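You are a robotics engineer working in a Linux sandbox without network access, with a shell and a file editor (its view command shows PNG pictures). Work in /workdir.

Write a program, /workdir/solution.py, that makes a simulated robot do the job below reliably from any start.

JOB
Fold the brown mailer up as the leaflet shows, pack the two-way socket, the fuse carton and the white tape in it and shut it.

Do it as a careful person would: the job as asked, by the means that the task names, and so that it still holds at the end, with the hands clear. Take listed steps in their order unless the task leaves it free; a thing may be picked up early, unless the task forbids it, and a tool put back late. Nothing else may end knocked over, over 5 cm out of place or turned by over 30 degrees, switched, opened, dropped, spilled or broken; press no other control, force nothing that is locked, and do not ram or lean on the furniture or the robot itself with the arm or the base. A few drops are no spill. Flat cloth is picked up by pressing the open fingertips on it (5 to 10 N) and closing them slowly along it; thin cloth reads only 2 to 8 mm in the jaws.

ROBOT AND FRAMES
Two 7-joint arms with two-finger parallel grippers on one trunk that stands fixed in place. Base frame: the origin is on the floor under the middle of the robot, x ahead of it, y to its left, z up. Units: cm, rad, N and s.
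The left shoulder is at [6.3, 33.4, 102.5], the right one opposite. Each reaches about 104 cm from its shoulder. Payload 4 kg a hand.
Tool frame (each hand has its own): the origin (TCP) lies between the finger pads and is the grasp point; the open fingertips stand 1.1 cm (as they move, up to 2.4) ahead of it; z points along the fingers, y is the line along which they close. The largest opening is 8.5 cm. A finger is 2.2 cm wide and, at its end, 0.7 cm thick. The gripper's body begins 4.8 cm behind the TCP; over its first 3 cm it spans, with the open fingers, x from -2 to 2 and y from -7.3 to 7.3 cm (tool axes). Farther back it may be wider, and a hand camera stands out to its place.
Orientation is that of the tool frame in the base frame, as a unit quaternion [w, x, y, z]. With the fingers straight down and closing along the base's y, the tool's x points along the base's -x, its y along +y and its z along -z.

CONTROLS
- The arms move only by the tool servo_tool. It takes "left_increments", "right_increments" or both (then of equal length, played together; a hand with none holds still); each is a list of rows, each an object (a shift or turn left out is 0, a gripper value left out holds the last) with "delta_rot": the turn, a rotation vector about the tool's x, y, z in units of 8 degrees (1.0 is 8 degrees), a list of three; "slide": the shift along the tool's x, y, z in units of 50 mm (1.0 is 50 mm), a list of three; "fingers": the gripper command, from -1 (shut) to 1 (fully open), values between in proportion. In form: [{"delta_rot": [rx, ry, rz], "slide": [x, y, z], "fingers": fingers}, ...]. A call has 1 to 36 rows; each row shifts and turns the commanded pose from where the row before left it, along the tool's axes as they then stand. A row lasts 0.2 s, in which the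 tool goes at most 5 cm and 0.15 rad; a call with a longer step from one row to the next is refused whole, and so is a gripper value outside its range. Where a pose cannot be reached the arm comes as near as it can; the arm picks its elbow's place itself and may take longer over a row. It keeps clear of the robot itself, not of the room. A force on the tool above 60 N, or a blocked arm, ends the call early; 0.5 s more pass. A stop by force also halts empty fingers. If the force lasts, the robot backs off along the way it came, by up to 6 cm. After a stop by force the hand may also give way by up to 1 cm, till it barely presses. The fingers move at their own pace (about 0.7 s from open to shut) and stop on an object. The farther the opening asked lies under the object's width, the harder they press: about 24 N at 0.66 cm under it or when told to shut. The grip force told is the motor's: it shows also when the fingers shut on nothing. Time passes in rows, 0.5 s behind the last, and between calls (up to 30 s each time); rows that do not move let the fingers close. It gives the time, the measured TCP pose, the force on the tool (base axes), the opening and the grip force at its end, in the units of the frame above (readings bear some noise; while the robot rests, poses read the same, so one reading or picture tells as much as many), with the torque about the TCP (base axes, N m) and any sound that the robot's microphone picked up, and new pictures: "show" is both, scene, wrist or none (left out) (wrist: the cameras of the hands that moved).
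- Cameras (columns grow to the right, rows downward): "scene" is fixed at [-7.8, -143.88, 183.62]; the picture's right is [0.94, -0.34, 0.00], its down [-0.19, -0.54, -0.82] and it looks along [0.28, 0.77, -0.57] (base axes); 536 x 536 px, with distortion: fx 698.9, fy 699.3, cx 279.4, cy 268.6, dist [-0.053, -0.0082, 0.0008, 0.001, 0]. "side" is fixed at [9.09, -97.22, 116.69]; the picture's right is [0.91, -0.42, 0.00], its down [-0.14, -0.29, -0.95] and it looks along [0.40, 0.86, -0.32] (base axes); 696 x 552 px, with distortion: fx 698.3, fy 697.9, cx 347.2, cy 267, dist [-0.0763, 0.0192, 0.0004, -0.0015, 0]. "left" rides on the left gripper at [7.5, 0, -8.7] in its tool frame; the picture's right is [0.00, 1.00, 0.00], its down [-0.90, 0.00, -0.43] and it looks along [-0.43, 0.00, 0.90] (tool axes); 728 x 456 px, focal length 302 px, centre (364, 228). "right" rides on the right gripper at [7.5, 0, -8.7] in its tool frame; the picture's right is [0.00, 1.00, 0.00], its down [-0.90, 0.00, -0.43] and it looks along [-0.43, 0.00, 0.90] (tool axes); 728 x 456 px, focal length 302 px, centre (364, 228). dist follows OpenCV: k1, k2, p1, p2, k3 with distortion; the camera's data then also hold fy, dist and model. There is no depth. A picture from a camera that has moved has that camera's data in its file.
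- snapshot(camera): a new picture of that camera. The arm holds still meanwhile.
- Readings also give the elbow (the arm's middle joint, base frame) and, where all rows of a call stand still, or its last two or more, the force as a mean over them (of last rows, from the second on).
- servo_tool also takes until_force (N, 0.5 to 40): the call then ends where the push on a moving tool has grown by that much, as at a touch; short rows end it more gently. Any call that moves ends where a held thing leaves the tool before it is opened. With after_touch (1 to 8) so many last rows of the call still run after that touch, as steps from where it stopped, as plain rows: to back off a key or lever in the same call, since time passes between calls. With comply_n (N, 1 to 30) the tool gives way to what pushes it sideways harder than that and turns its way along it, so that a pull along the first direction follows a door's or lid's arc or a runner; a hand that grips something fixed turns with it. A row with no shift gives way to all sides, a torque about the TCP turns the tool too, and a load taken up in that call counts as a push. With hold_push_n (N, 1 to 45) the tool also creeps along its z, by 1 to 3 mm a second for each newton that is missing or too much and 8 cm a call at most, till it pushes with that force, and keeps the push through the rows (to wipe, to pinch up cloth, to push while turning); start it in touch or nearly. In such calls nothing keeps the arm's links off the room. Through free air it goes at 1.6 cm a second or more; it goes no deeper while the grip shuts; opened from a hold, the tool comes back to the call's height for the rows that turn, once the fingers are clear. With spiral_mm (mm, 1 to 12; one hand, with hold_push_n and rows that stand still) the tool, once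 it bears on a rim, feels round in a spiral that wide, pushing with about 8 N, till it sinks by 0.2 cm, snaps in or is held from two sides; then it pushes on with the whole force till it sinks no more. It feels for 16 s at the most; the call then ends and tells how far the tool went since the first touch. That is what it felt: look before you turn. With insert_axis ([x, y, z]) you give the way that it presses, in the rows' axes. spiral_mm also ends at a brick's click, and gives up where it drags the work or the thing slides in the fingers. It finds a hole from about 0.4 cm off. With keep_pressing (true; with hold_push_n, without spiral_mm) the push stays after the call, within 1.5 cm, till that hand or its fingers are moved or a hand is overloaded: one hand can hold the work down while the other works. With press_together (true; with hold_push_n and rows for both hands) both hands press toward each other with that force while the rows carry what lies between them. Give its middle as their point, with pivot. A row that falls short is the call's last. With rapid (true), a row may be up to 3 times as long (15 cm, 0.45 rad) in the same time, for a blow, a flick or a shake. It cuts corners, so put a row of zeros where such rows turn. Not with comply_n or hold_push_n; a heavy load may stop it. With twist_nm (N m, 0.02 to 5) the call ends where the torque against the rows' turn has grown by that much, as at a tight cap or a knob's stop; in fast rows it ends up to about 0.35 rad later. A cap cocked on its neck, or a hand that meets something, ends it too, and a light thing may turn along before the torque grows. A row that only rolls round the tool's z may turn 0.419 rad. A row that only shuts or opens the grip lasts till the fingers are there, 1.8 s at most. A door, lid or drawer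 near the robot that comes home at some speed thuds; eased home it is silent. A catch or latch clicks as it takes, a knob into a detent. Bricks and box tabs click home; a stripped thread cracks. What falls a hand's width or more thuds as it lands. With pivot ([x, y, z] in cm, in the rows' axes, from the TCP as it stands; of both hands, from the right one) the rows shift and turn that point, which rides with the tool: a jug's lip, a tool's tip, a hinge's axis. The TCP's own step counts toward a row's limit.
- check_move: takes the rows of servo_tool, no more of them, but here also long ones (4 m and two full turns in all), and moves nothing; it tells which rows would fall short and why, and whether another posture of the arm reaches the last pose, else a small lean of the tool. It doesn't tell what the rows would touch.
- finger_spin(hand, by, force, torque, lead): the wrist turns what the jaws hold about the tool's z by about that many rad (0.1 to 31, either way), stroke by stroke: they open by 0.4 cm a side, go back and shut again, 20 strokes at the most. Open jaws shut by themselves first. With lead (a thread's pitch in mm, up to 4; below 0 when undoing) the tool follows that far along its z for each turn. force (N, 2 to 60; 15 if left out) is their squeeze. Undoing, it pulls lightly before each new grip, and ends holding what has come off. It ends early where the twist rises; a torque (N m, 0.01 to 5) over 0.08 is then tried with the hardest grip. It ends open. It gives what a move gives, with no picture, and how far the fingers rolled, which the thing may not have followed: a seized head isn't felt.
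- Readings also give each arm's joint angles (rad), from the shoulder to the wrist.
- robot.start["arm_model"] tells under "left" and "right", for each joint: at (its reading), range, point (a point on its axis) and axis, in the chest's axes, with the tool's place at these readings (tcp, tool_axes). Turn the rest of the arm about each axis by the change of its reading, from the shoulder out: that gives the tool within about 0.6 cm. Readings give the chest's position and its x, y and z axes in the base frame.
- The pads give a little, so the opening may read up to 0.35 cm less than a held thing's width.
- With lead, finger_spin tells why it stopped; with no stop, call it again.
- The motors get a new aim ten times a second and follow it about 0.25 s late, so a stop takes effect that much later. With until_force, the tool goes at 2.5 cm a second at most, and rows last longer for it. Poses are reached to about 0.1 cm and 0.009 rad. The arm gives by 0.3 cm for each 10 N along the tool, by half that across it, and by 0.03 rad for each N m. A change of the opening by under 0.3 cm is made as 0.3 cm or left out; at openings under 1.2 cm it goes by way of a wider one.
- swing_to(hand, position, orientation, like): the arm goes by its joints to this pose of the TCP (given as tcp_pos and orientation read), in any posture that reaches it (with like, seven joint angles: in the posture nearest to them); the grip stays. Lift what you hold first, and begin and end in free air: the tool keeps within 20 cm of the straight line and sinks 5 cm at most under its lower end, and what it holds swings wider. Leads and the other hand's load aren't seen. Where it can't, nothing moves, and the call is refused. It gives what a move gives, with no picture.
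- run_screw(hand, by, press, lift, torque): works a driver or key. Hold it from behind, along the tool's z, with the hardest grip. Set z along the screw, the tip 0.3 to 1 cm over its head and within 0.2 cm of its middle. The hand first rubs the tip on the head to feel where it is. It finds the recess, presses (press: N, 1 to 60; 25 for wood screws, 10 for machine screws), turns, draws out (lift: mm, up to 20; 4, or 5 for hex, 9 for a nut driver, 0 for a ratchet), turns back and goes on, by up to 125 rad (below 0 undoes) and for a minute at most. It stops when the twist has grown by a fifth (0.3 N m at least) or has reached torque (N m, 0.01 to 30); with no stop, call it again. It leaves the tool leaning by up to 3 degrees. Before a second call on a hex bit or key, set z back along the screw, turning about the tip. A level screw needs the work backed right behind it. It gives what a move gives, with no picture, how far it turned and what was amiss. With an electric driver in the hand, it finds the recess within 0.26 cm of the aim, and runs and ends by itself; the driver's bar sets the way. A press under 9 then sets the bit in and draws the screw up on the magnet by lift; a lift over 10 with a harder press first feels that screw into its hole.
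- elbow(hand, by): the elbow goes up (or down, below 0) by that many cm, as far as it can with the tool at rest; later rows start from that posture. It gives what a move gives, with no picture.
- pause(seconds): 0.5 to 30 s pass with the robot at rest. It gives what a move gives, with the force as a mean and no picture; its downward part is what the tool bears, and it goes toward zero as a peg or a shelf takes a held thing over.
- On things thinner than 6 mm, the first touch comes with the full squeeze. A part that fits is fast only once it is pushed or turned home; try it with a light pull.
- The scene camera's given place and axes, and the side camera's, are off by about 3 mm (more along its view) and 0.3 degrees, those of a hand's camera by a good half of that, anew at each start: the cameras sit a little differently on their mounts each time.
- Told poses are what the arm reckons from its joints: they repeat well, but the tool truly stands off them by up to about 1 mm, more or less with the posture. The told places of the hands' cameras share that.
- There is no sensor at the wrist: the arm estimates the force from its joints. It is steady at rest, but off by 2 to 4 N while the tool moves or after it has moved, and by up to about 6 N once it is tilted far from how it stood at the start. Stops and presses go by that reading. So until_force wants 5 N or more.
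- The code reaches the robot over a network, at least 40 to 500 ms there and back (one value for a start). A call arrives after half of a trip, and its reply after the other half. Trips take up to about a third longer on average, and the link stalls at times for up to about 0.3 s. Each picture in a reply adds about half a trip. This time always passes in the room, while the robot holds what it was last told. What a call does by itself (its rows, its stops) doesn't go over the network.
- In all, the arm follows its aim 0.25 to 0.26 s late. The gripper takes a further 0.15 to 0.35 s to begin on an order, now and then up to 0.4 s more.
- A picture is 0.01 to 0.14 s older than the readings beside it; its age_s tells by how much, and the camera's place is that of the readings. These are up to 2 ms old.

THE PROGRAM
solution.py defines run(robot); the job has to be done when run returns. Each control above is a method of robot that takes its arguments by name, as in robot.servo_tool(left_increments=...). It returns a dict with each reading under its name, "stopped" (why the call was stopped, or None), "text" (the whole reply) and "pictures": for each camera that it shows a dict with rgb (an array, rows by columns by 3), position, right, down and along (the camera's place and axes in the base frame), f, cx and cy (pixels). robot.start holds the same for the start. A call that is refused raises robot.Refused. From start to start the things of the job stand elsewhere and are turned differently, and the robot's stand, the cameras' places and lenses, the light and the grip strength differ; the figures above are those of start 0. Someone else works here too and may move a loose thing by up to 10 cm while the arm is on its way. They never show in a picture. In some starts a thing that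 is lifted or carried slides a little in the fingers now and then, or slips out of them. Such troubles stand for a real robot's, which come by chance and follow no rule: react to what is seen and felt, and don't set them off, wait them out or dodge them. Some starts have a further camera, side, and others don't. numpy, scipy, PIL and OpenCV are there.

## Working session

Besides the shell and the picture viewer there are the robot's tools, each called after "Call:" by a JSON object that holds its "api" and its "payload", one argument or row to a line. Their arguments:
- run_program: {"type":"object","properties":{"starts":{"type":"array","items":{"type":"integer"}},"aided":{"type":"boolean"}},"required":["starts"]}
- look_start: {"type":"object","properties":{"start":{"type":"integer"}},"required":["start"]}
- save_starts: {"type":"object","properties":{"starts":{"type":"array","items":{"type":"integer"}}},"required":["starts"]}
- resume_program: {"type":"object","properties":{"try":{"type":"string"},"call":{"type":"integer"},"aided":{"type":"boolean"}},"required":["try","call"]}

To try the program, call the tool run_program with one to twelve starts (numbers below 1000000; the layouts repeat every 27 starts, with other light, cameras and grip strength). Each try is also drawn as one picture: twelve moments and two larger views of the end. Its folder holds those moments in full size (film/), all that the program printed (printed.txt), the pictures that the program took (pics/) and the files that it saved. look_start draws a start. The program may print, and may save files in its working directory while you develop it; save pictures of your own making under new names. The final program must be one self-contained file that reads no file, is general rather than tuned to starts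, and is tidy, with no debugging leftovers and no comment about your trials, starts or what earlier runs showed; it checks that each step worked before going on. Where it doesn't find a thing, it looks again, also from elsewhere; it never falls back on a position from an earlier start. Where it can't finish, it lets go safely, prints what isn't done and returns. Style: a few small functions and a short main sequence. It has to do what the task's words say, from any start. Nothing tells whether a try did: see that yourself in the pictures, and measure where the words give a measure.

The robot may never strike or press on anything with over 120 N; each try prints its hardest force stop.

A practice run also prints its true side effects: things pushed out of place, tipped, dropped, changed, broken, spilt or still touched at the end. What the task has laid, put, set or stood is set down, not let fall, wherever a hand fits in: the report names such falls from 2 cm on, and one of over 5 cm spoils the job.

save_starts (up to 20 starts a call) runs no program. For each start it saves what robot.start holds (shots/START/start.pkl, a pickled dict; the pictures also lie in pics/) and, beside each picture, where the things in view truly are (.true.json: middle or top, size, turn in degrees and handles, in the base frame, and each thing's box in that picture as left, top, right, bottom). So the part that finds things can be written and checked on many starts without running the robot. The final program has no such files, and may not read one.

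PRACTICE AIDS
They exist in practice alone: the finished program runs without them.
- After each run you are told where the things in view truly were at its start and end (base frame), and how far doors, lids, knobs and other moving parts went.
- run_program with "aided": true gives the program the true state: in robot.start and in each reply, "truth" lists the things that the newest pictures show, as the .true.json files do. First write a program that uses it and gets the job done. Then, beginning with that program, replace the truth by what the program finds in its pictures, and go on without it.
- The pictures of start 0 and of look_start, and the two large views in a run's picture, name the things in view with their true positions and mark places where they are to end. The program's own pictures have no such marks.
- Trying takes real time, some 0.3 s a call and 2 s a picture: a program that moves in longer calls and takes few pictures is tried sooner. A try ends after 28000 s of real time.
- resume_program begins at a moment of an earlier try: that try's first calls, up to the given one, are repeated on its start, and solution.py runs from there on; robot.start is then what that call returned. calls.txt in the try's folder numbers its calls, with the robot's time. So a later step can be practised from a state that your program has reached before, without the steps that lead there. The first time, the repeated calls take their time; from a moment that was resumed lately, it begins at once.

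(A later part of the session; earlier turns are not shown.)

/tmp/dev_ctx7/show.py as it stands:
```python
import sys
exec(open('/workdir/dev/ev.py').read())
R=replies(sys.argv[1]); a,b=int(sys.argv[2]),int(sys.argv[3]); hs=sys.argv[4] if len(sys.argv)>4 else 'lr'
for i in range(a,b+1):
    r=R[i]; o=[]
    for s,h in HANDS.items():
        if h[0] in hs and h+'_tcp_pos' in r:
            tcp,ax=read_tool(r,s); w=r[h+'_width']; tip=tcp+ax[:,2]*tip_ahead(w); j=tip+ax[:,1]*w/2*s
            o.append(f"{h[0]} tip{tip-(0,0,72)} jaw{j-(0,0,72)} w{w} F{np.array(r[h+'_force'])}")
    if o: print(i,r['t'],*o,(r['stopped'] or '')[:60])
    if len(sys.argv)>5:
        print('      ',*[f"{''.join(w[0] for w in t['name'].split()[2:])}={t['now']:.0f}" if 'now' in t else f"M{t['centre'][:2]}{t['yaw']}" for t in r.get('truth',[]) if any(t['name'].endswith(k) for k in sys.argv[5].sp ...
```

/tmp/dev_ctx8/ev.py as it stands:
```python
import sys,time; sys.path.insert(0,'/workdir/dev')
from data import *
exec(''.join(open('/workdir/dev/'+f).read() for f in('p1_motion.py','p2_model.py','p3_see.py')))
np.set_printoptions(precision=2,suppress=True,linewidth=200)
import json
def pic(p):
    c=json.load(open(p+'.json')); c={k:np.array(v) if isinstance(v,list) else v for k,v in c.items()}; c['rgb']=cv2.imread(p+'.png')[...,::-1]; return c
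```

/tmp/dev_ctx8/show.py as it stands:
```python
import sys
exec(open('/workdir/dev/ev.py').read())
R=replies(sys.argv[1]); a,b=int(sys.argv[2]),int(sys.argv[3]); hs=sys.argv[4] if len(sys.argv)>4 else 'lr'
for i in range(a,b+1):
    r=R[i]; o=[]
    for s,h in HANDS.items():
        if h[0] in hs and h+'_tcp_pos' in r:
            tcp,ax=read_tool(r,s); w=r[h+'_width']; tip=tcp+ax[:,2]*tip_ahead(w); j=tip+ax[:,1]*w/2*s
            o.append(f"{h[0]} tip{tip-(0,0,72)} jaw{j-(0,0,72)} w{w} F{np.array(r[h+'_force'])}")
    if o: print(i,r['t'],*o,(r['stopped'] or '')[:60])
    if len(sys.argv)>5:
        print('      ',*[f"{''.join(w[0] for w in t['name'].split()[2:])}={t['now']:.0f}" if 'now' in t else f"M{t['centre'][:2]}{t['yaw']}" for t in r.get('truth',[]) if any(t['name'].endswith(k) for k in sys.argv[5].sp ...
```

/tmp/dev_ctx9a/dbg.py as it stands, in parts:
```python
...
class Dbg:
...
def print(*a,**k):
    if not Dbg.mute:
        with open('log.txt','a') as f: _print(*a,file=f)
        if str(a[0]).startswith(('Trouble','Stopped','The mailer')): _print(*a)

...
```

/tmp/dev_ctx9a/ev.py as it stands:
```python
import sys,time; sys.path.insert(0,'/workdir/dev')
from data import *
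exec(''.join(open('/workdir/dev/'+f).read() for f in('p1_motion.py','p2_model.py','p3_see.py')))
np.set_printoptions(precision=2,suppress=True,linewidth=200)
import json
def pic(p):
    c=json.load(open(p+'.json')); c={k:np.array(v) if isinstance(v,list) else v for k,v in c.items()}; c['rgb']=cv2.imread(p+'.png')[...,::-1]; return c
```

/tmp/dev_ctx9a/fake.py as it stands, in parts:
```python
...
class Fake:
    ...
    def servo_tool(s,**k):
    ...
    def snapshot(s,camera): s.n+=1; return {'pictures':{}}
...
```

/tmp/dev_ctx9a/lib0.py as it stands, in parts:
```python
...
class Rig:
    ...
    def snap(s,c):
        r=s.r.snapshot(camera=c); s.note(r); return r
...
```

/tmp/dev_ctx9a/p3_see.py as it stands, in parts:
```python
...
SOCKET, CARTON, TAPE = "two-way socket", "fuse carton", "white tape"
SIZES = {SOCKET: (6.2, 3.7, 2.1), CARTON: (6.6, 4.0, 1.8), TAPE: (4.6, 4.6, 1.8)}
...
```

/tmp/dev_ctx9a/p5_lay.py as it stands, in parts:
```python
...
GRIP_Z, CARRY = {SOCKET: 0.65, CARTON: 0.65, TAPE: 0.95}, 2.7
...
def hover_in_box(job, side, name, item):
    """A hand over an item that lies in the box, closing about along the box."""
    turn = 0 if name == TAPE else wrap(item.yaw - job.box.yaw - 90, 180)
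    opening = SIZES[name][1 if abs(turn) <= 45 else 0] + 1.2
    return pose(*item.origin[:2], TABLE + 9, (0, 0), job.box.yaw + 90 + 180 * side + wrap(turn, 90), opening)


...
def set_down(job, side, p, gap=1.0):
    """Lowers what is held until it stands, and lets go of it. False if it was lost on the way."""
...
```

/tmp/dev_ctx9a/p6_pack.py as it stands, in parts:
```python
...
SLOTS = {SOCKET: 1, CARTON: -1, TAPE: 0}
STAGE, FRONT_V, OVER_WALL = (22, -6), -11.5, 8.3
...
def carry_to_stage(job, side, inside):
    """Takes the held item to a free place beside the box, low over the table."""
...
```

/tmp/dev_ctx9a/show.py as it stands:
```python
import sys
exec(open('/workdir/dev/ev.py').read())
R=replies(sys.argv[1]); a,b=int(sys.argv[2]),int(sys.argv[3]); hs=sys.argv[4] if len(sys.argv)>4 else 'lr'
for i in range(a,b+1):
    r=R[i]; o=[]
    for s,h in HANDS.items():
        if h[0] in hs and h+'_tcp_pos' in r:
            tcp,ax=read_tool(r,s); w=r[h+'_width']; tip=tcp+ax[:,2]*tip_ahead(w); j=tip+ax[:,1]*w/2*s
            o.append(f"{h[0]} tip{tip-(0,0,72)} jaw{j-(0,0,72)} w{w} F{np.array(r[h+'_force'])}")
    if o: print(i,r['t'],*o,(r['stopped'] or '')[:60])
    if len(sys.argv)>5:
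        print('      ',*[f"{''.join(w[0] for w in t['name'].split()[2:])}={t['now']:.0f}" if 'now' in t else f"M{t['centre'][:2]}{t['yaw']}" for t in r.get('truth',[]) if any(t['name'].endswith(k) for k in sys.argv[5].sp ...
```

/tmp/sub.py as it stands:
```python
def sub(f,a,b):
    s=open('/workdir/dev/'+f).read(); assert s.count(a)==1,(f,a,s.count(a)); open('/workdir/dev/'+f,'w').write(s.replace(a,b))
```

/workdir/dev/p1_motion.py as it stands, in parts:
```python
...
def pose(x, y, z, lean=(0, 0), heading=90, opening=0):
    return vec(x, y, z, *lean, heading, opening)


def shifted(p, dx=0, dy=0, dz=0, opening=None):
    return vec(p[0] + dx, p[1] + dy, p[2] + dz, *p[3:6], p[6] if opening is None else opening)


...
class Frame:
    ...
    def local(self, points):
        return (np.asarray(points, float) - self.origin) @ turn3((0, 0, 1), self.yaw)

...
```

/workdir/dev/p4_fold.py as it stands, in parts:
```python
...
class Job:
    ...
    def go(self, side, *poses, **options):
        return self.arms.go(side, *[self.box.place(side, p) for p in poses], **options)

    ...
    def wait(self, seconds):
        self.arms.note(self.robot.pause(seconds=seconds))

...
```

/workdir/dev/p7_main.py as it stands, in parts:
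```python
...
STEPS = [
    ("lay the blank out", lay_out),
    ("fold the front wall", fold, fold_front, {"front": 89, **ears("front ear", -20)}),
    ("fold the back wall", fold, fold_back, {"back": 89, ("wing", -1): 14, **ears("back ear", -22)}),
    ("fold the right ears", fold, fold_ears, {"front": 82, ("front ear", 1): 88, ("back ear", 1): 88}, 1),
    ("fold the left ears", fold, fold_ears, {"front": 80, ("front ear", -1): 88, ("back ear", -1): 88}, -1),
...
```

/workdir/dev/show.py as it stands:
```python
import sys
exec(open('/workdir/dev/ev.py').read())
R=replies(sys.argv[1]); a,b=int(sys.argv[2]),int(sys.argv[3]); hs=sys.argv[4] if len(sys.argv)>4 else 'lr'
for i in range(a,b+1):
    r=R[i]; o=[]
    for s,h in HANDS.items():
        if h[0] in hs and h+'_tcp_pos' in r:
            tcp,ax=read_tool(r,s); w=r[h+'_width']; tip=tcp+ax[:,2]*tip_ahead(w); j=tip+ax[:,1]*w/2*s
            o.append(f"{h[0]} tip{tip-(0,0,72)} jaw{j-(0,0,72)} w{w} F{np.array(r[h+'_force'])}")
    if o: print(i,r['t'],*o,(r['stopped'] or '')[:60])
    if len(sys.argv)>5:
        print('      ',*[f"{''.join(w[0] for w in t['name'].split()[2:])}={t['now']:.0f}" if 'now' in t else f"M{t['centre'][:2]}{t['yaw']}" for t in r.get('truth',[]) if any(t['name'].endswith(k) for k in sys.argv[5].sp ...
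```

```bash
cd /workdir; grep -n "pick\|LOOK ok lid:-1. 0" runs/063_start31/log.txt | cut -c1-80; cat > dev/t13.py <<'E'

DROPS={SOCKET:(-2.0,0),CARTON:(0.3,0),TAPE:(-2.5,0)}
_put=put_in
def put_in(job,side,name):
    if name in DROPS:
        v,lower=DROPS.pop(name)
        carry_to_stage(job,side,False)
        u=2.8*side*SLOTS[name]; low,high=CARRY+GRIP_Z[name],OVER_WALL+GRIP_Z[name]
        job.go(side,pose(*STAGE,low,heading=240),pose(15,FRONT_V,low,heading=255),pose(u,FRONT_V,low,heading=270),pose(u,FRONT_V,high,heading=270),pose(u,v,high-lower,heading=270),step=2)
        p=job.arms.told[side]
        job.arms.go(side,*[shifted(p,opening=6)]*3); job.arms.go(side,*[shifted(p,opening=0)]*3)
        print('DROPPED',name)
        return False
    return _put(job,side,name)
def where(job):
    snap(job.arms,'scene')
    for n in SIZES:
        t=Dbg.T[n]; print(n,job.box.local(t['centre']),t['yaw'],t.get('tilt'))
def end(job):
    where(job); raise SystemExit
STEPS.insert([s[0] for s in STEPS].index('fold the tuck flap'),('end',end))
E
```

```text
3:#19 pick left white tape True w=4.68
25:#299 LOOK ok lid:-12 0.90 fit  e(0.10,-0.13,0.8) box  e(-0.10,0.02,0.0) M(0.4
26:#307 pick right two-way socket True w=3.68
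30:#328 pick right fuse carton True w=4.00
34:#349 pick left white tape True w=4.56
38:#368 LOOK ok lid:-12 0.76 fit  e(0.10,-0.08,0.8) box  e(-0.10,0.02,0.0) M(0.0
```

```bash
cd /workdir; R="'063_start31',307" dev/all t13.py
```

```text
(no output)
```

Call:
{"api": "resume_program", "payload": {
  "try": "063_start31",
  "call": 307,
  "aided": true
}}

```text
start 31: the program ran to its end; ended at 1279 s after 237 calls; force stops 0; side effects: order socket was dropped, not set down; order fuses was dropped, not set down; order tape was dropped, not set down; two-way socket was let fall 8 cm into its place; fuse carton was let fall 8 cm into its place; white tape was let fall 6 cm into its place; picture: runs/064_start31/film.png
truly, at the start (base frame, cm): brown mailer middle [53.9, -11.9, 72.1], turned -102.0 degrees; two-way socket middle [47.8, -39.9, 73.0], turned 170.0 degrees; brown mailer inside top [54.3, -12.0, 72.3], turned -102.0 degrees; fuse carton middle [62.6, -35.1, 72.9], turned -49.0 degrees; white tape middle [63.3, 23.0, 72.9], turned 0.0 degrees; brown mailer left inner wall middle [58.2, 7.6, 72.1], turned to 0.0 degrees (shut 90.0, open 0.0); brown mailer left wall top middle [57.4, 4.2, 72.1], turned to 0.0 degrees (shut 90.0, open 0.0); brown mailer left outer wall middle [56.7, 0.8, 72.1], turned to -0.0 degrees (shut 90.0, open 0.0); brown mailer left front ear middle [48.0, 1.7, 72.1], turned to -0.0 degrees (shut 90.0, open 0.0); brown mailer right inner wall middle [49.7, -31.3, 72.1], turned to 0.0 degrees (shut 90.0, open 0.0); brown mailer right wall top middle [50.4, -28.0, 72.1], turned to 0.0 degrees (shut 90.0, open 0.0); brown mailer left back ear middle [64.9, -2.0, 72.1], turned to 0.0 degrees (shut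 90.0, open 0.0); brown mailer right outer wall middle [51.1, -24.6, 72.1], turned to -0.0 degrees (shut 90.0, open 0.0); brown mailer right back ear middle [59.8, -25.5, 72.1], turned to 0.0 degrees (shut 90.0, open 0.0); brown mailer front wall middle [45.3, -10.0, 72.1], turned to 0.0 degrees (shut 90.0, open 0.0); brown mailer right front ear middle [42.9, -21.8, 72.1], turned to -0.0 degrees (shut 90.0, open 0.0)
truly, at the end (base frame, cm): brown mailer middle [53.1, -0.5, 72.1], turned -90.0 degrees; two-way socket middle [52.9, -6.0, 73.3], turned 2.0 degrees; brown mailer inside top [53.5, -0.5, 72.3], turned -90.0 degrees; fuse carton middle [53.0, 5.4, 73.2], turned 178.0 degrees; white tape middle [50.5, -0.5, 73.2], turned 177.0 degrees; brown mailer right lid wing middle [60.1, -11.5, 83.8], turned to 0.1 degrees (shut 90.0, open 0.0); brown mailer left lid wing middle [60.2, 10.5, 83.8], turned to -3.2 degrees (shut 90.0, open 0.0); brown mailer right wall top middle [53.1, -10.0, 78.5], turned to 88.2 degrees (shut 90.0, open 0.0); brown mailer left wall top middle [53.1, 9.0, 78.4], turned to 91.3 degrees (shut 90.0, open 0.0); brown mailer right outer wall middle [53.1, -10.3, 75.3], turned to 89.6 degrees (shut 90.0, open 0.0); brown mailer left outer wall middle [53.1, 9.4, 75.3], turned to 89.6 degrees (shut 90.0, open 0.0); brown mailer left front ear middle [49.9, 9.0, 75.2], turned to 89.5 degrees (shut 90.0, open 0.0); brown mailer right front ear middle [49.9, -10.0, 75.2], turned to 89.5 degrees (shut 90.0, open 0.0); brown mailer right inner wall middle [53.1, -9.6, 75.4], turned to 91.1 degrees (shut 90.0, open 0.0); brown mailer left inner wall middle [53.1, 8.7, 75.3], turned to 88.0 degrees (shut 90.0, open 0.0); brown mailer right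 back ear middle [56.2, -10.0, 75.2], turned to 89.5 degrees (shut 90.0, open 0.0)
truly, parts that move: brown mailer left inner wall turns from 90 (shut) to 0 (open) degrees: 0 at the start, 0 to 138.8 on the way, 88 at the end; brown mailer left wall top turns from 90 (shut) to 0 (open) degrees: 0 at the start, -0.1 to 94 on the way, 91.3 at the end; brown mailer left outer wall turns from 90 (shut) to 0 (open) degrees: -0 at the start, -0 to 90.5 on the way, 89.6 at the end; brown mailer left front ear turns from 90 (shut) to 0 (open) degrees: -0 at the start, -43.2 to 149 on the way, 89.5 at the end; brown mailer right inner wall turns from 90 (shut) to 0 (open) degrees: 0 at the start, 0 to 139.3 on the way, 91.1 at the end; brown mailer right wall top turns from 90 (shut) to 0 (open) degrees: 0 at the start, -0.6 to 89.7 on the way, 88.2 at the end; brown mailer left back ear turns from 90 (shut) to 0 (open) degrees: 0 at the start, -43.6 to 145.5 on the way, 89.5 at the end; brown mailer right outer wall turns from 90 (shut) to 0 (open) degrees: -0 at the start, -0 to 90.5 on the way, 89.6 at the end
Stopped: the white tape could not be packed. Not done: pack the white tape, look the box over, end, fold the tuck flap, fold the right wing, fold the left wing, shut the lid, draw the hands back.
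```

```bash
cd /workdir; cat runs/064*/log.txt | cut -c1-170
```

```text
#311  r e(0.04,0.04,-0.05) F(1,2,0) w6.00 heard: thud
DROPPED two-way socket
#316 look_for two-way socket [ 2.85 -1.85] 180 e(0.05,-0.03,0.0)
#324 pick right two-way socket True w=3.68
#328 put_in True
#334 look_for two-way socket [5.5 0.1] 180 e(0.00,0.02,1.0)
#342 pick right fuse carton True w=4.00
#346  r e(0.02,0.07,0.08) F(2,-0,-1) w6.00 heard: thud
DROPPED fuse carton
#351 look_for fuse carton [-2.65  0.25] 182 e(0.05,-0.13,0.0)
#359 pick left fuse carton True w=4.00
#363 put_in True
#369 look_for fuse carton [-5.35  0.15] 182 e(0.15,-0.13,1.0)
#377 pick left white tape True w=4.56
#381  l e(-0.02,0.03,0.01) F(-0,1,1) w5.96 heard: thud
DROPPED white tape
#386 look_for white tape [ 0.1  -2.35] -10 e(0.15,-0.08,0.0)
  !! ["stopped in row 6 (right hand): the force on the tool changed by as much as was asked; the commanded pose now lies on the row's line, as far along as the tool got"]
  !! ["stopped in row 6 (right hand): the force on the tool changed by as much as was asked; the commanded pose now lies on the row's line, as far along as the tool got"]
  !! ["stopped in row 6 (right hand): the force on the tool changed by as much as was asked; the commanded pose now lies on the row's line, as far along as the tool got"]
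  !! ["stopped in row 6 (right hand): the force on the tool changed by as much as was asked; the commanded pose now lies on the row's line, as far along as the tool got"]
#408 pick right white tape False w=5.72
#412 look_for white tape [ 0.1 -2.4] -10 e(0.10,-0.08,0.0)
  !! ["stopped in row 6 (right hand): the force on the tool changed by as much as was asked; the commanded pose now lies on the row's line, as far along as the tool got"]
  !! ["stopped in row 6 (right hand): the force on the tool changed by as much as was asked; the commanded pose now lies on the row's line, as far along as the tool got"]
  !! ["stopped in row 6 (right hand): the force on the tool changed by as much as was asked; the commanded pose now lies on the row's line, as far along as the tool got"]
  !! ["stopped in row 6 (right hand): the force on the tool changed by as much as was asked; the commanded pose now lies on the row's line, as far along as the tool got"]
#434 pick right white tape False w=5.72
#438 look_for white tape [ 0.1 -2.4] -10 e(0.10,-0.08,0.0)
  !! ["stopped in row 6 (right hand): the force on the tool changed by as much as was asked; the commanded pose now lies on the row's line, as far along as the tool got"]
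  !! ["stopped in row 6 (right hand): the force on the tool changed by as much as was asked; the commanded pose now lies on the row's line, as far along as the tool got"]
  !! ["stopped in row 6 (right hand): the force on the tool changed by as much as was asked; the commanded pose now lies on the row's line, as far along as the tool got"]
  !! ["stopped in row 6 (right hand): the force on the tool changed by as much as was asked; the commanded pose now lies on the row's line, as far along as the tool got"]
#460 pick right white tape False w=5.76
#464 look_for white tape [ 0.1 -2.4] -10 e(0.10,-0.08,0.0)
  !! ["stopped in row 6 (right hand): the force on the tool changed by as much as was asked; the commanded pose now lies on the row's line, as far along as the tool got"]
  !! ["stopped in row 6 (right hand): the force on the tool changed by as much as was asked; the commanded pose now lies on the row's line, as far along as the tool got"]
  !! ["stopped in row 6 (right hand): the force on the tool changed by as much as was asked; the commanded pose now lies on the row's line, as far along as the tool got"]
  !! ["stopped in row 6 (right hand): the force on the tool changed by as much as was asked; the commanded pose now lies on the row's line, as far along as the tool got"]
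#486 pick right white tape False w=5.72
#490 look_for white tape [ 0.1 -2.4] -10 e(0.10,-0.08,0.0)
  !! ["stopped in row 6 (right hand): the force on the tool changed by as much as was asked; the commanded pose now lies on the row's line, as far along as the tool got"]
  !! ["stopped in row 6 (right hand): the force on the tool changed by as much as was asked; the commanded pose now lies on the row's line, as far along as the tool got"]
  !! ["stopped in row 6 (right hand): the force on the tool changed by as much as was asked; the commanded pose now lies on the row's line, as far along as the tool got"]
  !! ["stopped in row 6 (right hand): the force on the tool changed by as much as was asked; the commanded pose now lies on the row's line, as far along as the tool got"]
#512 pick right white tape False w=5.72
#516 look_for white tape [ 0.1 -2.4] -10 e(0.10,-0.08,0.0)
  !! ["stopped in row 6 (right hand): the force on the tool changed by as much as was asked; the commanded pose now lies on the row's line, as far along as the tool got"]
  !! ["stopped in row 6 (right hand): the force on the tool changed by as much as was asked; the commanded pose now lies on the row's line, as far along as the tool got"]
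  !! ["stopped in row 6 (right hand): the force on the tool changed by as much as was asked; the commanded pose now lies on the row's line, as far along as the tool got"]
  !! ["stopped in row 6 (right hand): the force on the tool changed by as much as was asked; the commanded pose now lies on the row's line, as far along as the tool got"]
#538 pick right white tape False w=5.76
#542 look_for white tape [ 0.1 -2.4] -10 e(0.10,-0.08,0.0)
Stopped: the white tape could not be packed. Not done: pack the white tape, look the box over, end, fold the tuck flap, fold the right wing, fold the left wing, shut the 
```

```bash
cd /workdir; ls runs/048_start0 runs/052*; grep -rl "let fall\|was dropped" runs/*/*.txt runs/*/*.json 2>/dev/null | head; tail -5 runs/048_start0/printed.txt | cut -c1-200; tail -12 runs/048_start0/log.txt | cut -c1-200; tail -12 runs/052*/log.txt | cut -c1-200; python3 dev/show.py 048_start0 294 298 r | cut -c1-200
```

```text
runs/048_start0:
calls.txt
film
film.png
pics
printed.txt
replies.pkl
solution.py

runs/052_start0:
calls.txt
film
film.png
pics
printed.txt
solution.py
#335 pick right fuse carton False w=6.28
#348 pick right fuse carton False w=6.28
FAILED the fuse carton is not packed
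snap M(-0.3,-0.0) y1 
t 1001.1
294 861.4 r tip[ 64.68 -31.99   3.99] jaw[ 62.72 -31.57   3.99] w4.0 F[ 0.4  0.2 -1.6] 
295 869.3 r tip[ 46.8  -23.93   3.99] jaw[ 48.68 -24.62   4.  ] w4.0 F[-1.6 -0.5 -0.2] 
296 875.6 r tip[51.85  0.77  9.43] jaw[51.86  1.09  9.43] w0.65 F[ 0.6 -0.2  0. ] stopped in row 28 (right hand): the held thing left the tool
297 877.9 r tip[51.79  0.75 19.43] jaw[51.89  3.25 19.42] w5.0 F[-1.3 -2.1  0.3] 
298 880.6 r tip[ 47.53 -26.93  11.93] jaw[ 47.53 -26.93  11.93] w0.0 F[0.2 1.9 0.3] tail: cannot open 'runs/048_start0/log.txt' for reading: No such file or directory
tail: cannot open 'runs/052*/log.txt' for reading: No such file or directory
```

```bash
cd /workdir; cat runs/052_start0/printed.txt | cut -c1-200 | tail -20; tail -40 runs/052_start0/solution.py; tail -22 runs/048_start0/printed.txt | cut -c1-160
```

```text
[ 5.19647986e+01  2.72991842e+00  7.57600048e+01 -1.14558413e-01
  1.94749303e-03  1.78052131e+02  0.00000000e+00]
[{'name': 'fuse carton', 'centre': [53.4, 0.0, 85.9], 'size': [6.6, 4.0, 1.8], 'yaw': 0.0, 'tilt': 0, 'foot_top_z': [85.0, 86.8]}]
False
[{'name': 'fuse carton', 'centre': [53.4, 0.9, 73.2], 'size': [6.6, 4.0, 1.8], 'yaw': -7.0, 'tilt': 0, 'foot_top_z': [72.3, 74.1]}]
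[{'name': 'fuse carton', 'centre': [53.4, 0.0, 73.2], 'size': [6.6, 4.0, 1.8], 'yaw': -7.0, 'tilt': 0, 'foot_top_z': [72.3, 74.1]}]
            stop = self.reply["stopped"]
            if not stop and "out of reach" not in self.reply["text"]:
                for side in ways:
                    if self.told[side][2] > FREE_AIR:
                        self.told[side][:3] += 0.4 * self.lag(side)
                continue
            wanted, self.told = self.told, {side: self.measured(side) for side in HANDS}
            slipped = re.search(r"row (\d+).*left the tool", stop or "")
            if slipped and not carrying:
                rest = [{**wanted, **poses} for poses in steps[first + int(slipped[1]):] or steps[-1:]]
                return self.move({side: [poses[side] for poses in rest] for side in HANDS}, step, **options)
            if slipped or stop and "until_force" in options:
                return False
            raise Failed(stop or "a pose is out of reach")
        return True

    def go(self, side, *poses, **options):
        return self.move({side: poses}, **options)


def row(old, new):
    (tcp, axes), (next_tcp, next_axes) = tool_of(old), tool_of(new)
    return {"slide": (axes.T @ (next_tcp - tcp) / 5).tolist(),
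            "delta_rot": (Rot.from_matrix(axes.T @ next_axes).as_rotvec(degrees=True) / 8).tolist(),
            "fingers": float(np.clip(new[6] / 4.25 - 1, -1, 1))}


def run(robot):
    a=Arms(robot); a.told[1][6]=0; a.told[1]=a.measured(1); a.told[1][5]%=360; print(a.told[1]); h=180
    def T(r): 
        t=[t for t in r['truth'] if 'fuse' in t['name']]; print(t); return t[0]
    a.go(1,pose(53,0,86,heading=h)); robot.snapshot(camera='right')
    a.go(1,pose(51.5,-6.2,80,heading=h),pose(51.5,-6.2,74.8,heading=h))
    a.go(1,pose(51.5,-1.5,74.8,heading=h),step=0.4)
    a.go(1,pose(53,0,86,heading=h)); t=T(robot.snapshot(camera='right'))
    x,y,z=t['centre']; h=180+wrap(t['yaw'],180)
    a.go(1,pose(x,y,78,heading=h,opening=5.6)); print(a.go(1,pose(x,y,73.0,heading=h,opening=5.6),step=0.5,until_force=9))
    a.go(1,*[pose(x,y,73.0,heading=h)]*4); a.go(1,pose(x,y,75.5,heading=h),step=1); T(robot.snapshot(camera='right'))
    a.go(1,pose(51.7,2.8,75.5,heading=180),pose(51.7,2.8,72.9,heading=180),step=0.4)
    a.go(1,*[pose(51.7,2.8,72.9,heading=180,opening=5)]*5); a.go(1,pose(51.7,2.8,86,heading=180,opening=5)); T(robot.snapshot(camera='right'))
#37 pick left white tape True w=4.72
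#50 read_scene (30.8,-16.2,-94) e(-0.20,-0.05,-0.6) edge 21 two-(55.3,-34.0,244) fuse(64.8,-31.8,78) whit(46.3,29.6,-10)
#57 slide_blank (30.8,-16.2,-94)(38.0,-0.0,-90)(38.0,-0.0,-90)
#65 read_scene (37.6,-0.1,-90) e(-0.15,-0.20,-0.4) edge 21 two-(55.3,-34.0,244) fuse(64.8,-31.8,78) whit(46.3,29.6,-10)
#71 LOOK flat fit  e(-0.10,-0.25,-0.8) box  e(0.30,-0.10,0.0) 0.94 M(0.0,0.0) y0 
#100 LOOK front fit  e(-0.20,-0.25,-0.2) box  e(-0.20,-0.00,-1.0) 0.93 M(-0.0,0.2) y1 fw=90 lfe=-25 rfe=-25
#140 LOOK back fit  e(-0.95,-0.30,-1.0) box  e(0.00,0.20,-1.0) 0.85 M(0.2,-0.0) y1 lbe=-28 lfe=-25 lwing=14 rbe=-28 rfe=-25
#164 LOOK rears fit  e(-0.10,-0.20,0.2) box  e(0.00,0.20,-1.0) 0.95 M(0.2,-0.0) y1 lfe=-25 lwing=14 rbe=87 rfe=90
#197 LOOK lears fit  e(-0.10,-0.30,-0.2) box  e(0.10,0.20,-1.0) 0.88 M(0.2,-0.1) y1 lbe=85 lfe=88 lwing=-4 rfe=90
#232 LOOK rside fit  e(-0.20,-0.40,0.0) box  e(-0.50,-0.10,2.0) 0.83 M(-0.1,0.5) y-2 lfe=88 lwing=-4 rbe=88 rfe=89
#268 LOOK lside fit  e(0.00,-0.35,-0.6) box  e(1.70,-0.30,1.0) 0.97 M(-0.3,13.3) y-1 lbe=85 lfe=88 lwing=-4 rbe=87 rfe=89
#275 pick right two-way socket True w=3.67
two-way socket (array([5.24, 0.3 , 0.3 ]), np.int64(176))
#294 pick right fuse carton True w=4.00
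  !! ['stopped in row 28 (right hand): the held thing left the tool; the commanded pose is now the measured one']
#309 pick right fuse carton False w=6.28
#322 pick right fuse carton False w=6.28
#335 pick right fuse carton False w=6.28
#348 pick right fuse carton False w=6.28
FAILED the fuse carton is not packed
snap M(-0.3,-0.0) y1 
t 1001.1
```

```bash
cd /workdir; cat > solution.py <<'E'
def run(robot):
    robot.servo_tool(right_increments=[{"slide":[0,0,-0.5]}]*3)
    r=robot.snapshot(camera="right")
    print([t for t in r['truth'] if 'fuse' in t['name'] or 'socket' in t['name'] or 'inside' in t['name']])
E
```

```text
(no output)
```

Call:
{"api": "resume_program", "payload": {
  "try": "048_start0",
  "call": 296,
  "aided": true
}}

```text
start 0: the program ran to its end; ended at 878 s after 2 calls; force stops 0; side effects: order fuses was dropped, not set down; fuse carton was let fall 5 cm into its place; picture: runs/065_start0/film.png
truly, at the start (base frame, cm): brown mailer middle [31.0, -16.2, 72.1], turned -93.0 degrees; two-way socket middle [53.8, -25.4, 73.3], turned -116.0 degrees; brown mailer inside top [31.4, -16.2, 72.3], turned -93.0 degrees; fuse carton middle [64.7, -31.6, 72.9], turned 77.0 degrees; white tape middle [44.8, 14.1, 72.9], turned -154.0 degrees; brown mailer left inner wall middle [32.2, 3.7, 72.2], turned to -0.0 degrees (shut 90.0, open 0.0); brown mailer left wall top middle [32.0, 0.3, 72.2], turned to -0.0 degrees (shut 90.0, open 0.0); brown mailer left back ear middle [40.4, -4.7, 72.2], turned to 0.0 degrees (shut 90.0, open 0.0); brown mailer left outer wall middle [31.8, -3.2, 72.2], turned to -0.0 degrees (shut 90.0, open 0.0); brown mailer left lid wing middle [49.1, -6.2, 72.1], turned to 0.0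 degrees (shut 90.0, open 0.0); brown mailer right lid wing middle [47.9, -28.2, 72.1], turned to 0.0 degrees (shut 90.0, open 0.0); brown mailer left front ear middle [23.1, -3.7, 72.2], turned to -0.0 degrees (shut 90.0, open 0.0); brown mailer back wall middle [39.8, -16.7, 72.1], turned to -0.0 degrees (shut 90.0, open 0.0); brown mailer right back ear middle [39.0, -28.6, 72.1], turned to 0.0 degrees (shut 90.0, open 0.0); brown mailer right inner wall middle [29.9, -36.1, 72.2], turned to -0.0 degrees (shut 90.0, open 0.0); brown mailer lid middle [48.5, -17.2, 72.1], turned to -0.0 degrees (shut 90.0, open 0.0)
truly, at the end (base frame, cm): brown mailer middle [51.3, 0.3, 72.1], turned -91.0 degrees; two-way socket middle [51.8, -5.6, 73.3], turned -3.0 degrees; brown mailer inside top [51.7, 0.3, 72.3], turned -91.0 degrees; fuse carton middle [51.3, -1.9, 74.2], turned -2.0 degrees; white tape middle [46.6, 29.6, 72.9], turned -154.0 degrees; brown mailer tuck flap middle [61.5, 0.0, 91.5], turned to 0.1 degrees (shut 90.0, open 0.0); brown mailer lid middle [59.0, 0.1, 83.7], turned to -14.2 degrees (shut 90.0, open 0.0); brown mailer left lid wing middle [59.4, 11.1, 83.6], turned to -4.0 degrees (shut 90.0, open 0.0); brown mailer right lid wing middle [58.8, -10.9, 83.7], turned to 0.2 degrees (shut 90.0, open 0.0); brown mailer back wall middle [57.1, 0.1, 75.3], turned to 86.3 degrees (shut 90.0, open 0.0); brown mailer front wall middle [45.6, 0.4, 75.3], turned to 89.3 degrees (shut 90.0, open 0.0); brown mailer left back ear middle [54.8, 9.9, 75.3], turned to 84.7 degrees (shut 90.0, open 0.0); brown mailer left front ear middle [48.3, 9.9, 75.2], turned to 88.4 degrees (shut 90.0, open 0.0); brown mailer right back ear middle [54.4, -9.4, 75.3],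 turned to 87.3 degrees (shut 90.0, open 0.0); brown mailer right front ear middle [47.9, -9.2, 75.2], turned to 89.2 degrees (shut 90.0, open 0.0); brown mailer left outer wall middle [51.6, 13.3, 72.2], turned to 0.1 degrees (shut 90.0, open 0.0)
truly, parts that move: brown mailer left inner wall turns from 90 (shut) to 0 (open) degrees: -0 at the start, -0 to 0.4 on the way, 0.4 at the end; brown mailer left wall top turns from 90 (shut) to 0 (open) degrees: -0 at the start, -0 to 0.3 on the way, 0.2 at the end; brown mailer left back ear turns from 90 (shut) to 0 (open) degrees: 0 at the start, -52.7 to 144.1 on the way, 84.7 at the end; brown mailer left outer wall turns from 90 (shut) to 0 (open) degrees: -0 at the start, -0 to 0.5 on the way, 0.1 at the end; brown mailer left lid wing turns from 90 (shut) to 0 (open) degrees: 0 at the start, -21.6 to 35.4 on the way, -4 at the end; brown mailer right lid wing turns from 90 (shut) to 0 (open) degrees: 0 at the start, 0 to 0.2 on the way, 0.2 at the end; brown mailer left front ear turns from 90 (shut) to 0 (open) degrees: -0 at the start, -47.7 to 148.5 on the way, 88.4 at the end; brown mailer back wall turns from 90 (shut) to 0 (open) degrees: -0 at the start, -0 to 154.4 on the way, 86.3 at the end
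[{'name': 'two-way socket', 'centre': [51.8, -5.6, 73.3], 'size': [6.2, 3.7, 2.1], 'yaw': -3.0, 'tilt': 0, 'foot_top_z': [72.3, 74.4]}, {'name': 'brown mailer inside', 'top': [51.7, 0.3, 72.3], 'size': [15.2, 8.6], 'yaw': -91.0}, {'name': 'fuse carton', 'centre': [51.3, -1.9, 74.2], 'size': [6.6, 4.0, 1.8], 'yaw': -2.0, 'tilt': 37, 'foot_top_z': [72.3, 76.1]}]
```

```bash
cd /workdir; cat > /tmp/e.py <<'E'
import sys; sys.path.insert(0,'/tmp')
from sub import sub
sub('p5_lay.py','''    opening = SIZES[name][1 if abs(turn) <= 45 else 0] + 1.2
''','''    opening = SIZES[name][1 if abs(turn) <= 45 else 0] + (0.6 if name == TAPE else 1.2)
''')
E
python3 /tmp/e.py; cat dev/t13.py > dev/t14.py; cat >> dev/t14.py <<'E'
_put2=put_in
MODE={SOCKET:'high',CARTON:'out',TAPE:'mid'}
def put_in(job,side,name):
    if name not in DROPS and name in MODE:
        m=MODE.pop(name); p=job.arms.told[side]
        if m=='out':
            carry_to_stage(job,side,True); set_down(job,side,shifted(job.arms.told[side],dz=-CARRY),1.6); return False
        job.arms.go(side,shifted(p,dz=8 if m=='high' else 2.5),step=2); job.wait(1); job.arms.go(side,p,step=2)
    return _put2(job,side,name)
E
R="'064_start31',324" dev/all t14.py
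```

```text
(no output)
```

Call:
{"api": "resume_program", "payload": {
  "try": "064_start31",
  "call": 17,
  "aided": true
}}

```text
start 31: the program ran to its end; ended at 88 s after 15 calls; force stops 0; side effects: none; picture: runs/066_start31/film.png
truly, at the start (base frame, cm): brown mailer middle [53.9, -11.9, 72.1], turned -102.0 degrees; two-way socket middle [47.8, -39.9, 73.0], turned 170.0 degrees; brown mailer inside top [54.3, -12.0, 72.3], turned -102.0 degrees; fuse carton middle [62.6, -35.1, 72.9], turned -49.0 degrees; white tape middle [63.3, 23.0, 72.9], turned 0.0 degrees; brown mailer left inner wall middle [58.2, 7.6, 72.1], turned to 0.0 degrees (shut 90.0, open 0.0); brown mailer left wall top middle [57.4, 4.2, 72.1], turned to 0.0 degrees (shut 90.0, open 0.0); brown mailer left outer wall middle [56.7, 0.8, 72.1], turned to -0.0 degrees (shut 90.0, open 0.0); brown mailer left front ear middle [48.0, 1.7, 72.1], turned to -0.0 degrees (shut 90.0, open 0.0); brown mailer right inner wall middle [49.7, -31.3, 72.1], turned to 0.0 degrees (shut 90.0, open 0.0); brown mailer right wall top middle [50.4, -28.0, 72.1], turned to 0.0 degrees (shut 90.0, open 0.0); brown mailer left back ear middle [64.9, -2.0, 72.1], turned to 0.0 degrees (shut 90.0, open 0.0); brown mailer right outer wall middle [51.1, -24.6, 72.1], turned to -0.0 degrees (shut 90.0, open 0.0); brown mailer right back ear middle [59.8, -25.5, 72.1], turned to 0.0 degrees (shut 90.0, open 0.0); brown mailer front wall middle [45.3, -10.0, 72.1], turned to 0.0 degrees (shut 90.0, open 0.0); brown mailer right front ear middle [42.9, -21.8, 72.1], turned to -0.0 degrees (shut 90.0, open 0.0)
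truly, at the end (base frame, cm): brown mailer middle [53.9, -11.9, 72.1], turned -102.0 degrees; two-way socket middle [47.8, -39.9, 73.0], turned 170.0 degrees; brown mailer inside top [54.3, -12.0, 72.3], turned -102.0 degrees; fuse carton middle [62.6, -35.1, 72.9], turned -49.0 degrees; white tape middle [63.3, 23.0, 72.9], turned 0.0 degrees; brown mailer left inner wall middle [58.2, 7.6, 72.1], turned to 0.0 degrees (shut 90.0, open 0.0); brown mailer left wall top middle [57.4, 4.2, 72.1], turned to 0.0 degrees (shut 90.0, open 0.0); red plug shell middle [69.9, 47.9, 74.2], turned -90.0 degrees; brown mailer left outer wall middle [56.7, 0.8, 72.1], turned to -0.0 degrees (shut 90.0, open 0.0); brown mailer left back ear middle [64.9, -2.0, 72.1], turned to 0.0 degrees (shut 90.0, open 0.0); yellow plug shell middle [77.1, 47.9, 74.2], turned -70.0 degrees; brown mailer left front ear middle [48.0, 1.7, 72.1], turned to -0.0 degrees (shut 90.0, open 0.0); green plug shell middle [69.8, 55.2, 74.2], turned -50.0 degrees; brown mailer left lid wing middle [73.3, -4.9, 72.1], turned to 0.0 degrees (shut 90.0, open 0.0); cord seal middle [85.1, 46.4, 72.9], turned 90.0 degrees; blue plug shell middle [77.1, 55.2, 74.2], turned -30.0 degrees
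truly, parts that move: brown mailer left inner wall turns from 90 (shut) to 0 (open) degrees: 0 at the start, 0 to 0 on the way, 0 at the end; brown mailer left wall top turns from 90 (shut) to 0 (open) degrees: 0 at the start, 0 to 0 on the way, 0 at the end; brown mailer left outer wall turns from 90 (shut) to 0 (open) degrees: -0 at the start, -0 to -0 on the way, -0 at the end; brown mailer left front ear turns from 90 (shut) to 0 (open) degrees: -0 at the start, -0 to -0 on the way, -0 at the end; brown mailer right inner wall turns from 90 (shut) to 0 (open) degrees: 0 at the start, 0 to 0 on the way, 0 at the end; brown mailer right wall top turns from 90 (shut) to 0 (open) degrees: 0 at the start, 0 to 0 on the way, 0 at the end; brown mailer left back ear turns from 90 (shut) to 0 (open) degrees: 0 at the start, 0 to 0 on the way, 0 at the end; brown mailer right outer wall turns from 90 (shut) to 0 (open) degrees: -0 at the start, -0 to -0 on the way, -0 at the end
Stopped: a pose is out of reach. Not done: pack the two-way socket, pack the fuse carton, pack the white tape, look the box over, end, fold the tuck flap, fold the right wing, fold the left wing, shut the lid, draw the hands back.
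```

Call:
{"api": "resume_program", "payload": {
  "try": "064_start31",
  "call": 324,
  "aided": true
}}

```text
start 31: the program ran to its end; ended at 1236 s after 152 calls; force stops 1, the hardest at 85 N; side effects: order fuses was dropped, not set down; order tape was dropped, not set down; fuse carton was let fall 8 cm into its place; white tape was let fall 5 cm into its place; picture: runs/067_start31/film.png
truly, at the start (base frame, cm): brown mailer middle [53.9, -11.9, 72.1], turned -102.0 degrees; two-way socket middle [47.8, -39.9, 73.0], turned 170.0 degrees; brown mailer inside top [54.3, -12.0, 72.3], turned -102.0 degrees; fuse carton middle [62.6, -35.1, 72.9], turned -49.0 degrees; white tape middle [63.3, 23.0, 72.9], turned 0.0 degrees; brown mailer left inner wall middle [58.2, 7.6, 72.1], turned to 0.0 degrees (shut 90.0, open 0.0); brown mailer left wall top middle [57.4, 4.2, 72.1], turned to 0.0 degrees (shut 90.0, open 0.0); brown mailer left outer wall middle [56.7, 0.8, 72.1], turned to -0.0 degrees (shut 90.0, open 0.0); brown mailer left front ear middle [48.0, 1.7, 72.1], turned to -0.0 degrees (shut 90.0, open 0.0); brown mailer right inner wall middle [49.7, -31.3, 72.1], turned to 0.0 degrees (shut 90.0, open 0.0); brown mailer right wall top middle [50.4, -28.0, 72.1], turned to 0.0 degrees (shut 90.0, open 0.0); brown mailer left back ear middle [64.9, -2.0, 72.1], turned to 0.0 degrees (shut 90.0, open 0.0); brown mailer right outer wall middle [51.1, -24.6, 72.1], turned to -0.0 degrees (shut 90.0, open 0.0); brown mailer right back ear middle [59.8, -25.5, 72.1], turned to 0.0 degrees (shut 90.0, open 0.0); brown mailer front wall middle [45.3, -10.0, 72.1], turned to 0.0 degrees (shut 90.0, open 0.0); brown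 mailer right front ear middle [42.9, -21.8, 72.1], turned to -0.0 degrees (shut 90.0, open 0.0)
truly, at the end (base frame, cm): brown mailer middle [53.8, -0.2, 72.1], turned -74.0 degrees; two-way socket middle [53.4, -5.8, 73.3], turned 179.0 degrees; brown mailer inside top [54.2, -0.1, 72.3], turned -74.0 degrees; fuse carton middle [53.3, 5.0, 73.2], turned 1.0 degrees; white tape middle [51.0, 0.0, 74.5], turned 95.0 degrees
truly, parts that move: brown mailer left inner wall turns from 90 (shut) to 0 (open) degrees: 0 at the start, 0 to 88.1 on the way, 88.1 at the end; brown mailer left wall top turns from 90 (shut) to 0 (open) degrees: 0 at the start, 0 to 91.5 on the way, 91.2 at the end; brown mailer left outer wall turns from 90 (shut) to 0 (open) degrees: -0 at the start, -0 to 89.6 on the way, 89.6 at the end; brown mailer left front ear turns from 90 (shut) to 0 (open) degrees: -0 at the start, -0 to 89.5 on the way, 89.5 at the end; brown mailer right inner wall turns from 90 (shut) to 0 (open) degrees: 0 at the start, 0 to 91.3 on the way, 91.3 at the end; brown mailer right wall top turns from 90 (shut) to 0 (open) degrees: 0 at the start, 0 to 88.4 on the way, 88.1 at the end; brown mailer left back ear turns from 90 (shut) to 0 (open) degrees: 0 at the start, 0 to 89.5 on the way, 89.5 at the end; brown mailer right outer wall turns from 90 (shut) to 0 (open) degrees: -0 at the start, -0 to 89.6 on the way, 89.6 at the end
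Stopped: the white tape is not in sight. Not done: pack the white tape, look the box over, end, fold the tuck flap, fold the right wing, fold the left wing, shut the lid, draw the hands back.
```

```bash
cd /workdir; cat runs/067*/log.txt | cut -c1-130 | head -40
```

```text
  !! ["stopped in row 7 (right hand): the force on the tool changed by as much as was asked; the commanded pose now lies on the ro
#331 put_in False
#345 look_for two-way socket [  9.82 -11.3 ] 352 e(0.20,0.20,1.0)
#353 pick right two-way socket True w=3.72
in hand two-way socket -0.10 [ 0.11 -0.01 -0.54]
  !! ["stopped in row 6 (right hand): the force on the tool changed by as much as was asked; the commanded pose now lies on the ro
#360 put_in True
#366 look_for two-way socket [5.4 0.5] 180 e(0.10,-0.08,1.0)
#374 pick right fuse carton True w=4.00
#378  r e(0.02,-0.07,-0.02) F(2,1,-1) w6.00 heard: thud
DROPPED fuse carton
#383 look_for fuse carton [-2.75  0.1 ] 180 e(0.10,-0.13,0.0)
#391 pick right fuse carton True w=4.04
#409 look_for fuse carton [21.72 -5.8 ] 176 e(0.10,0.30,-1.0)
#417 pick right fuse carton True w=4.00
in hand fuse carton 0.30 [-0.12 -0.08 -0.37]
#424 put_in True
#430 look_for fuse carton [-5.35  0.35] 2 e(0.05,-0.13,1.0)
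#438 pick left white tape True w=4.56
DROPPED white tape
#474 look_for FAILED the white tape is not in sight
Stopped: the white tape is not in sight. Not done: pack the white tape, look the box over, end, fold the tuck flap, fold the right
```

```bash
cd /workdir; head -3 runs/064*/calls.txt; tail -2 runs/064*/calls.txt; head -3 runs/067*/calls.txt; grep -n "^32[0-9] " runs/064*/calls.txt; python3 dev/show.py 064_start31 320 328 r | cut -c1-150;  python3 dev/show.py 067_start31 324 333 r | cut -c1-190; python3 dev/show.py 067_start31 438 448 l | cut -c1-190
```

```text
1 1.8 s servo_tool
2 10.5 s swing_to
3 18.6 s swing_to
543 1276.7 s servo_tool
544 1279.1 s servo_tool
1 1.8 s servo_tool
2 10.5 s swing_to
3 18.6 s swing_to
320:320 914.6 s snapshot
321:321 915.9 s servo_tool
322:322 917.9 s servo_tool
323:323 920.0 s servo_tool
324:324 921.2 s servo_tool
325:325 922.3 s servo_tool
326:326 924.4 s servo_tool
327:327 926.4 s servo_tool
328:328 927.7 s servo_tool
329:329 930.1 s servo_tool
321 915.9 r tip[51.24 -3.27  3.41] jaw[51.23 -0.83  3.4 ] w4.88 F[ 0.5 -1.8 -0.3] 
322 917.9 r tip[51.3  -3.3   0.58] jaw[51.29 -0.86  0.57] w4.88 F[ 1.4 -1.7 -0.3] 
323 920.0 r tip[51.27 -3.32  0.69] jaw[51.27 -1.48  0.69] w3.68 F[ 0.9 -1.1 -0.9] 
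324 921.2 r tip[51.27 -3.31  3.45] jaw[51.27 -1.47  3.45] w3.68 F[ 0.4 -1.6 -1.8] 
325 922.3 r tip[53.35 -3.29  3.3 ] jaw[53.35 -1.45  3.3 ] w3.68 F[ 0.1 -1.5 -0.4] 
326 924.4 r tip[53.29 -3.32  0.86] jaw[53.29 -1.48  0.85] w3.68 F[ 0.8 -1.4 -1.2] 
327 926.4 r tip[53.32 -3.29  0.91] jaw[53.32 -1.03  0.9 ] w4.52 F[ 0.6 -1.1 -0.5] 
328 927.7 r tip[53.35 -3.24  4.91] jaw[53.35 -0.98  4.91] w4.52 F[ 1.8 -2.  -1.3] 
324 921.2 r tip[51.27 -3.31  3.45] jaw[51.27 -1.47  3.45] w3.68 F[ 0.4 -1.6 -1.8] 
325 942.4 r tip[49.63 -5.88 11.17] jaw[49.63 -5.88 11.17] w0.0 F[ 0.3 -1.3 -1.1] 
326 944.0 r tip[49.64 -5.87 11.2 ] jaw[49.64 -5.87 11.2 ] w0.0 F[ 0.2 -1.5 -0.9] 
327 946.5 r tip[50.65 -4.62  3.36] jaw[50.65 -4.62  3.36] w0.0 F[ 1.5 -1.8 -0.3] 
328 952.0 r tip[ 45.47 -23.57   2.37] jaw[ 45.47 -23.57   2.37] w0.0 F[0.8 0.  0.2] 
329 954.2 r tip[ 45.55 -23.37   0.  ] jaw[ 45.55 -23.37   0.  ] w0.0 F[ 0.4 -2.4  1.4] stopped in row 7 (right hand): the force on the tool changed
330 956.3 r tip[ 45.53 -23.33   0.08] jaw[ 45.57 -22.56   0.11] w1.56 F[ 1.4 -1.2  2.1] 
331 957.8 r tip[ 45.53 -23.34   3.99] jaw[ 45.56 -22.55   4.02] w1.6 F[ 1.8 -1.9 -1.4] 
332 959.2 r tip[ 45.59 -23.35  13.99] jaw[ 45.62 -22.56  14.02] w1.6 F[ 2.1 -1.5 -1.7] 
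333 961.1 r tip[ 50.06 -27.49  11.95] jaw[ 50.06 -27.49  11.95] w0.0 F[ 1.7 -2.  -0.4] 
438 1174.2 l tip[52.8  29.78  3.91] jaw[52.98 32.05  3.91] w4.56 F[-0.6  0.8 -3.2] 
439 1176.4 l tip[46.96 21.59  3.79] jaw[47.15 23.86  3.79] w4.56 F[ 0.1  1.1 -2.5] 
440 1184.3 l tip[43.28 -0.53  9.48] jaw[43.28 -2.81  9.48] w4.56 F[ 0.9 -1.  -2.3] 
441 1185.9 l tip[50.52 -0.41  9.45] jaw[50.53 -2.69  9.45] w4.56 F[-1.1  0.8 -1.4] 
442 1187.6 l tip[50.53 -0.43  9.18] jaw[50.54 -3.41  9.18] w5.96 F[ 1.2  0.6 -0.7] 
443 1189.7 l tip[50.5  -0.38  9.27] jaw[50.5  -0.38  9.27] w0.0 F[-0.6  0.9 -1.9] 
444 1190.7 l tip[50.44 -0.38 13.99] jaw[50.44 -0.38 13.99] w0.0 F[ 0.3  0.7 -2.9] 
445 1192.5 l tip[54.53 -0.48 13.97] jaw[54.54 -3.5  13.97] w6.04 F[-0.1  0.7 -0.8] 
447 1195.6 l tip[50.01 26.56 11.97] jaw[50.01 26.56 11.97] w0.0 F[ 1.7  1.6 -1.6] 
448 1200.2 l tip[48.04 24.01 38.1 ] jaw[48.04 24.01 38.1 ] w0.0 F[-0.5  0.  -1.9] 
```

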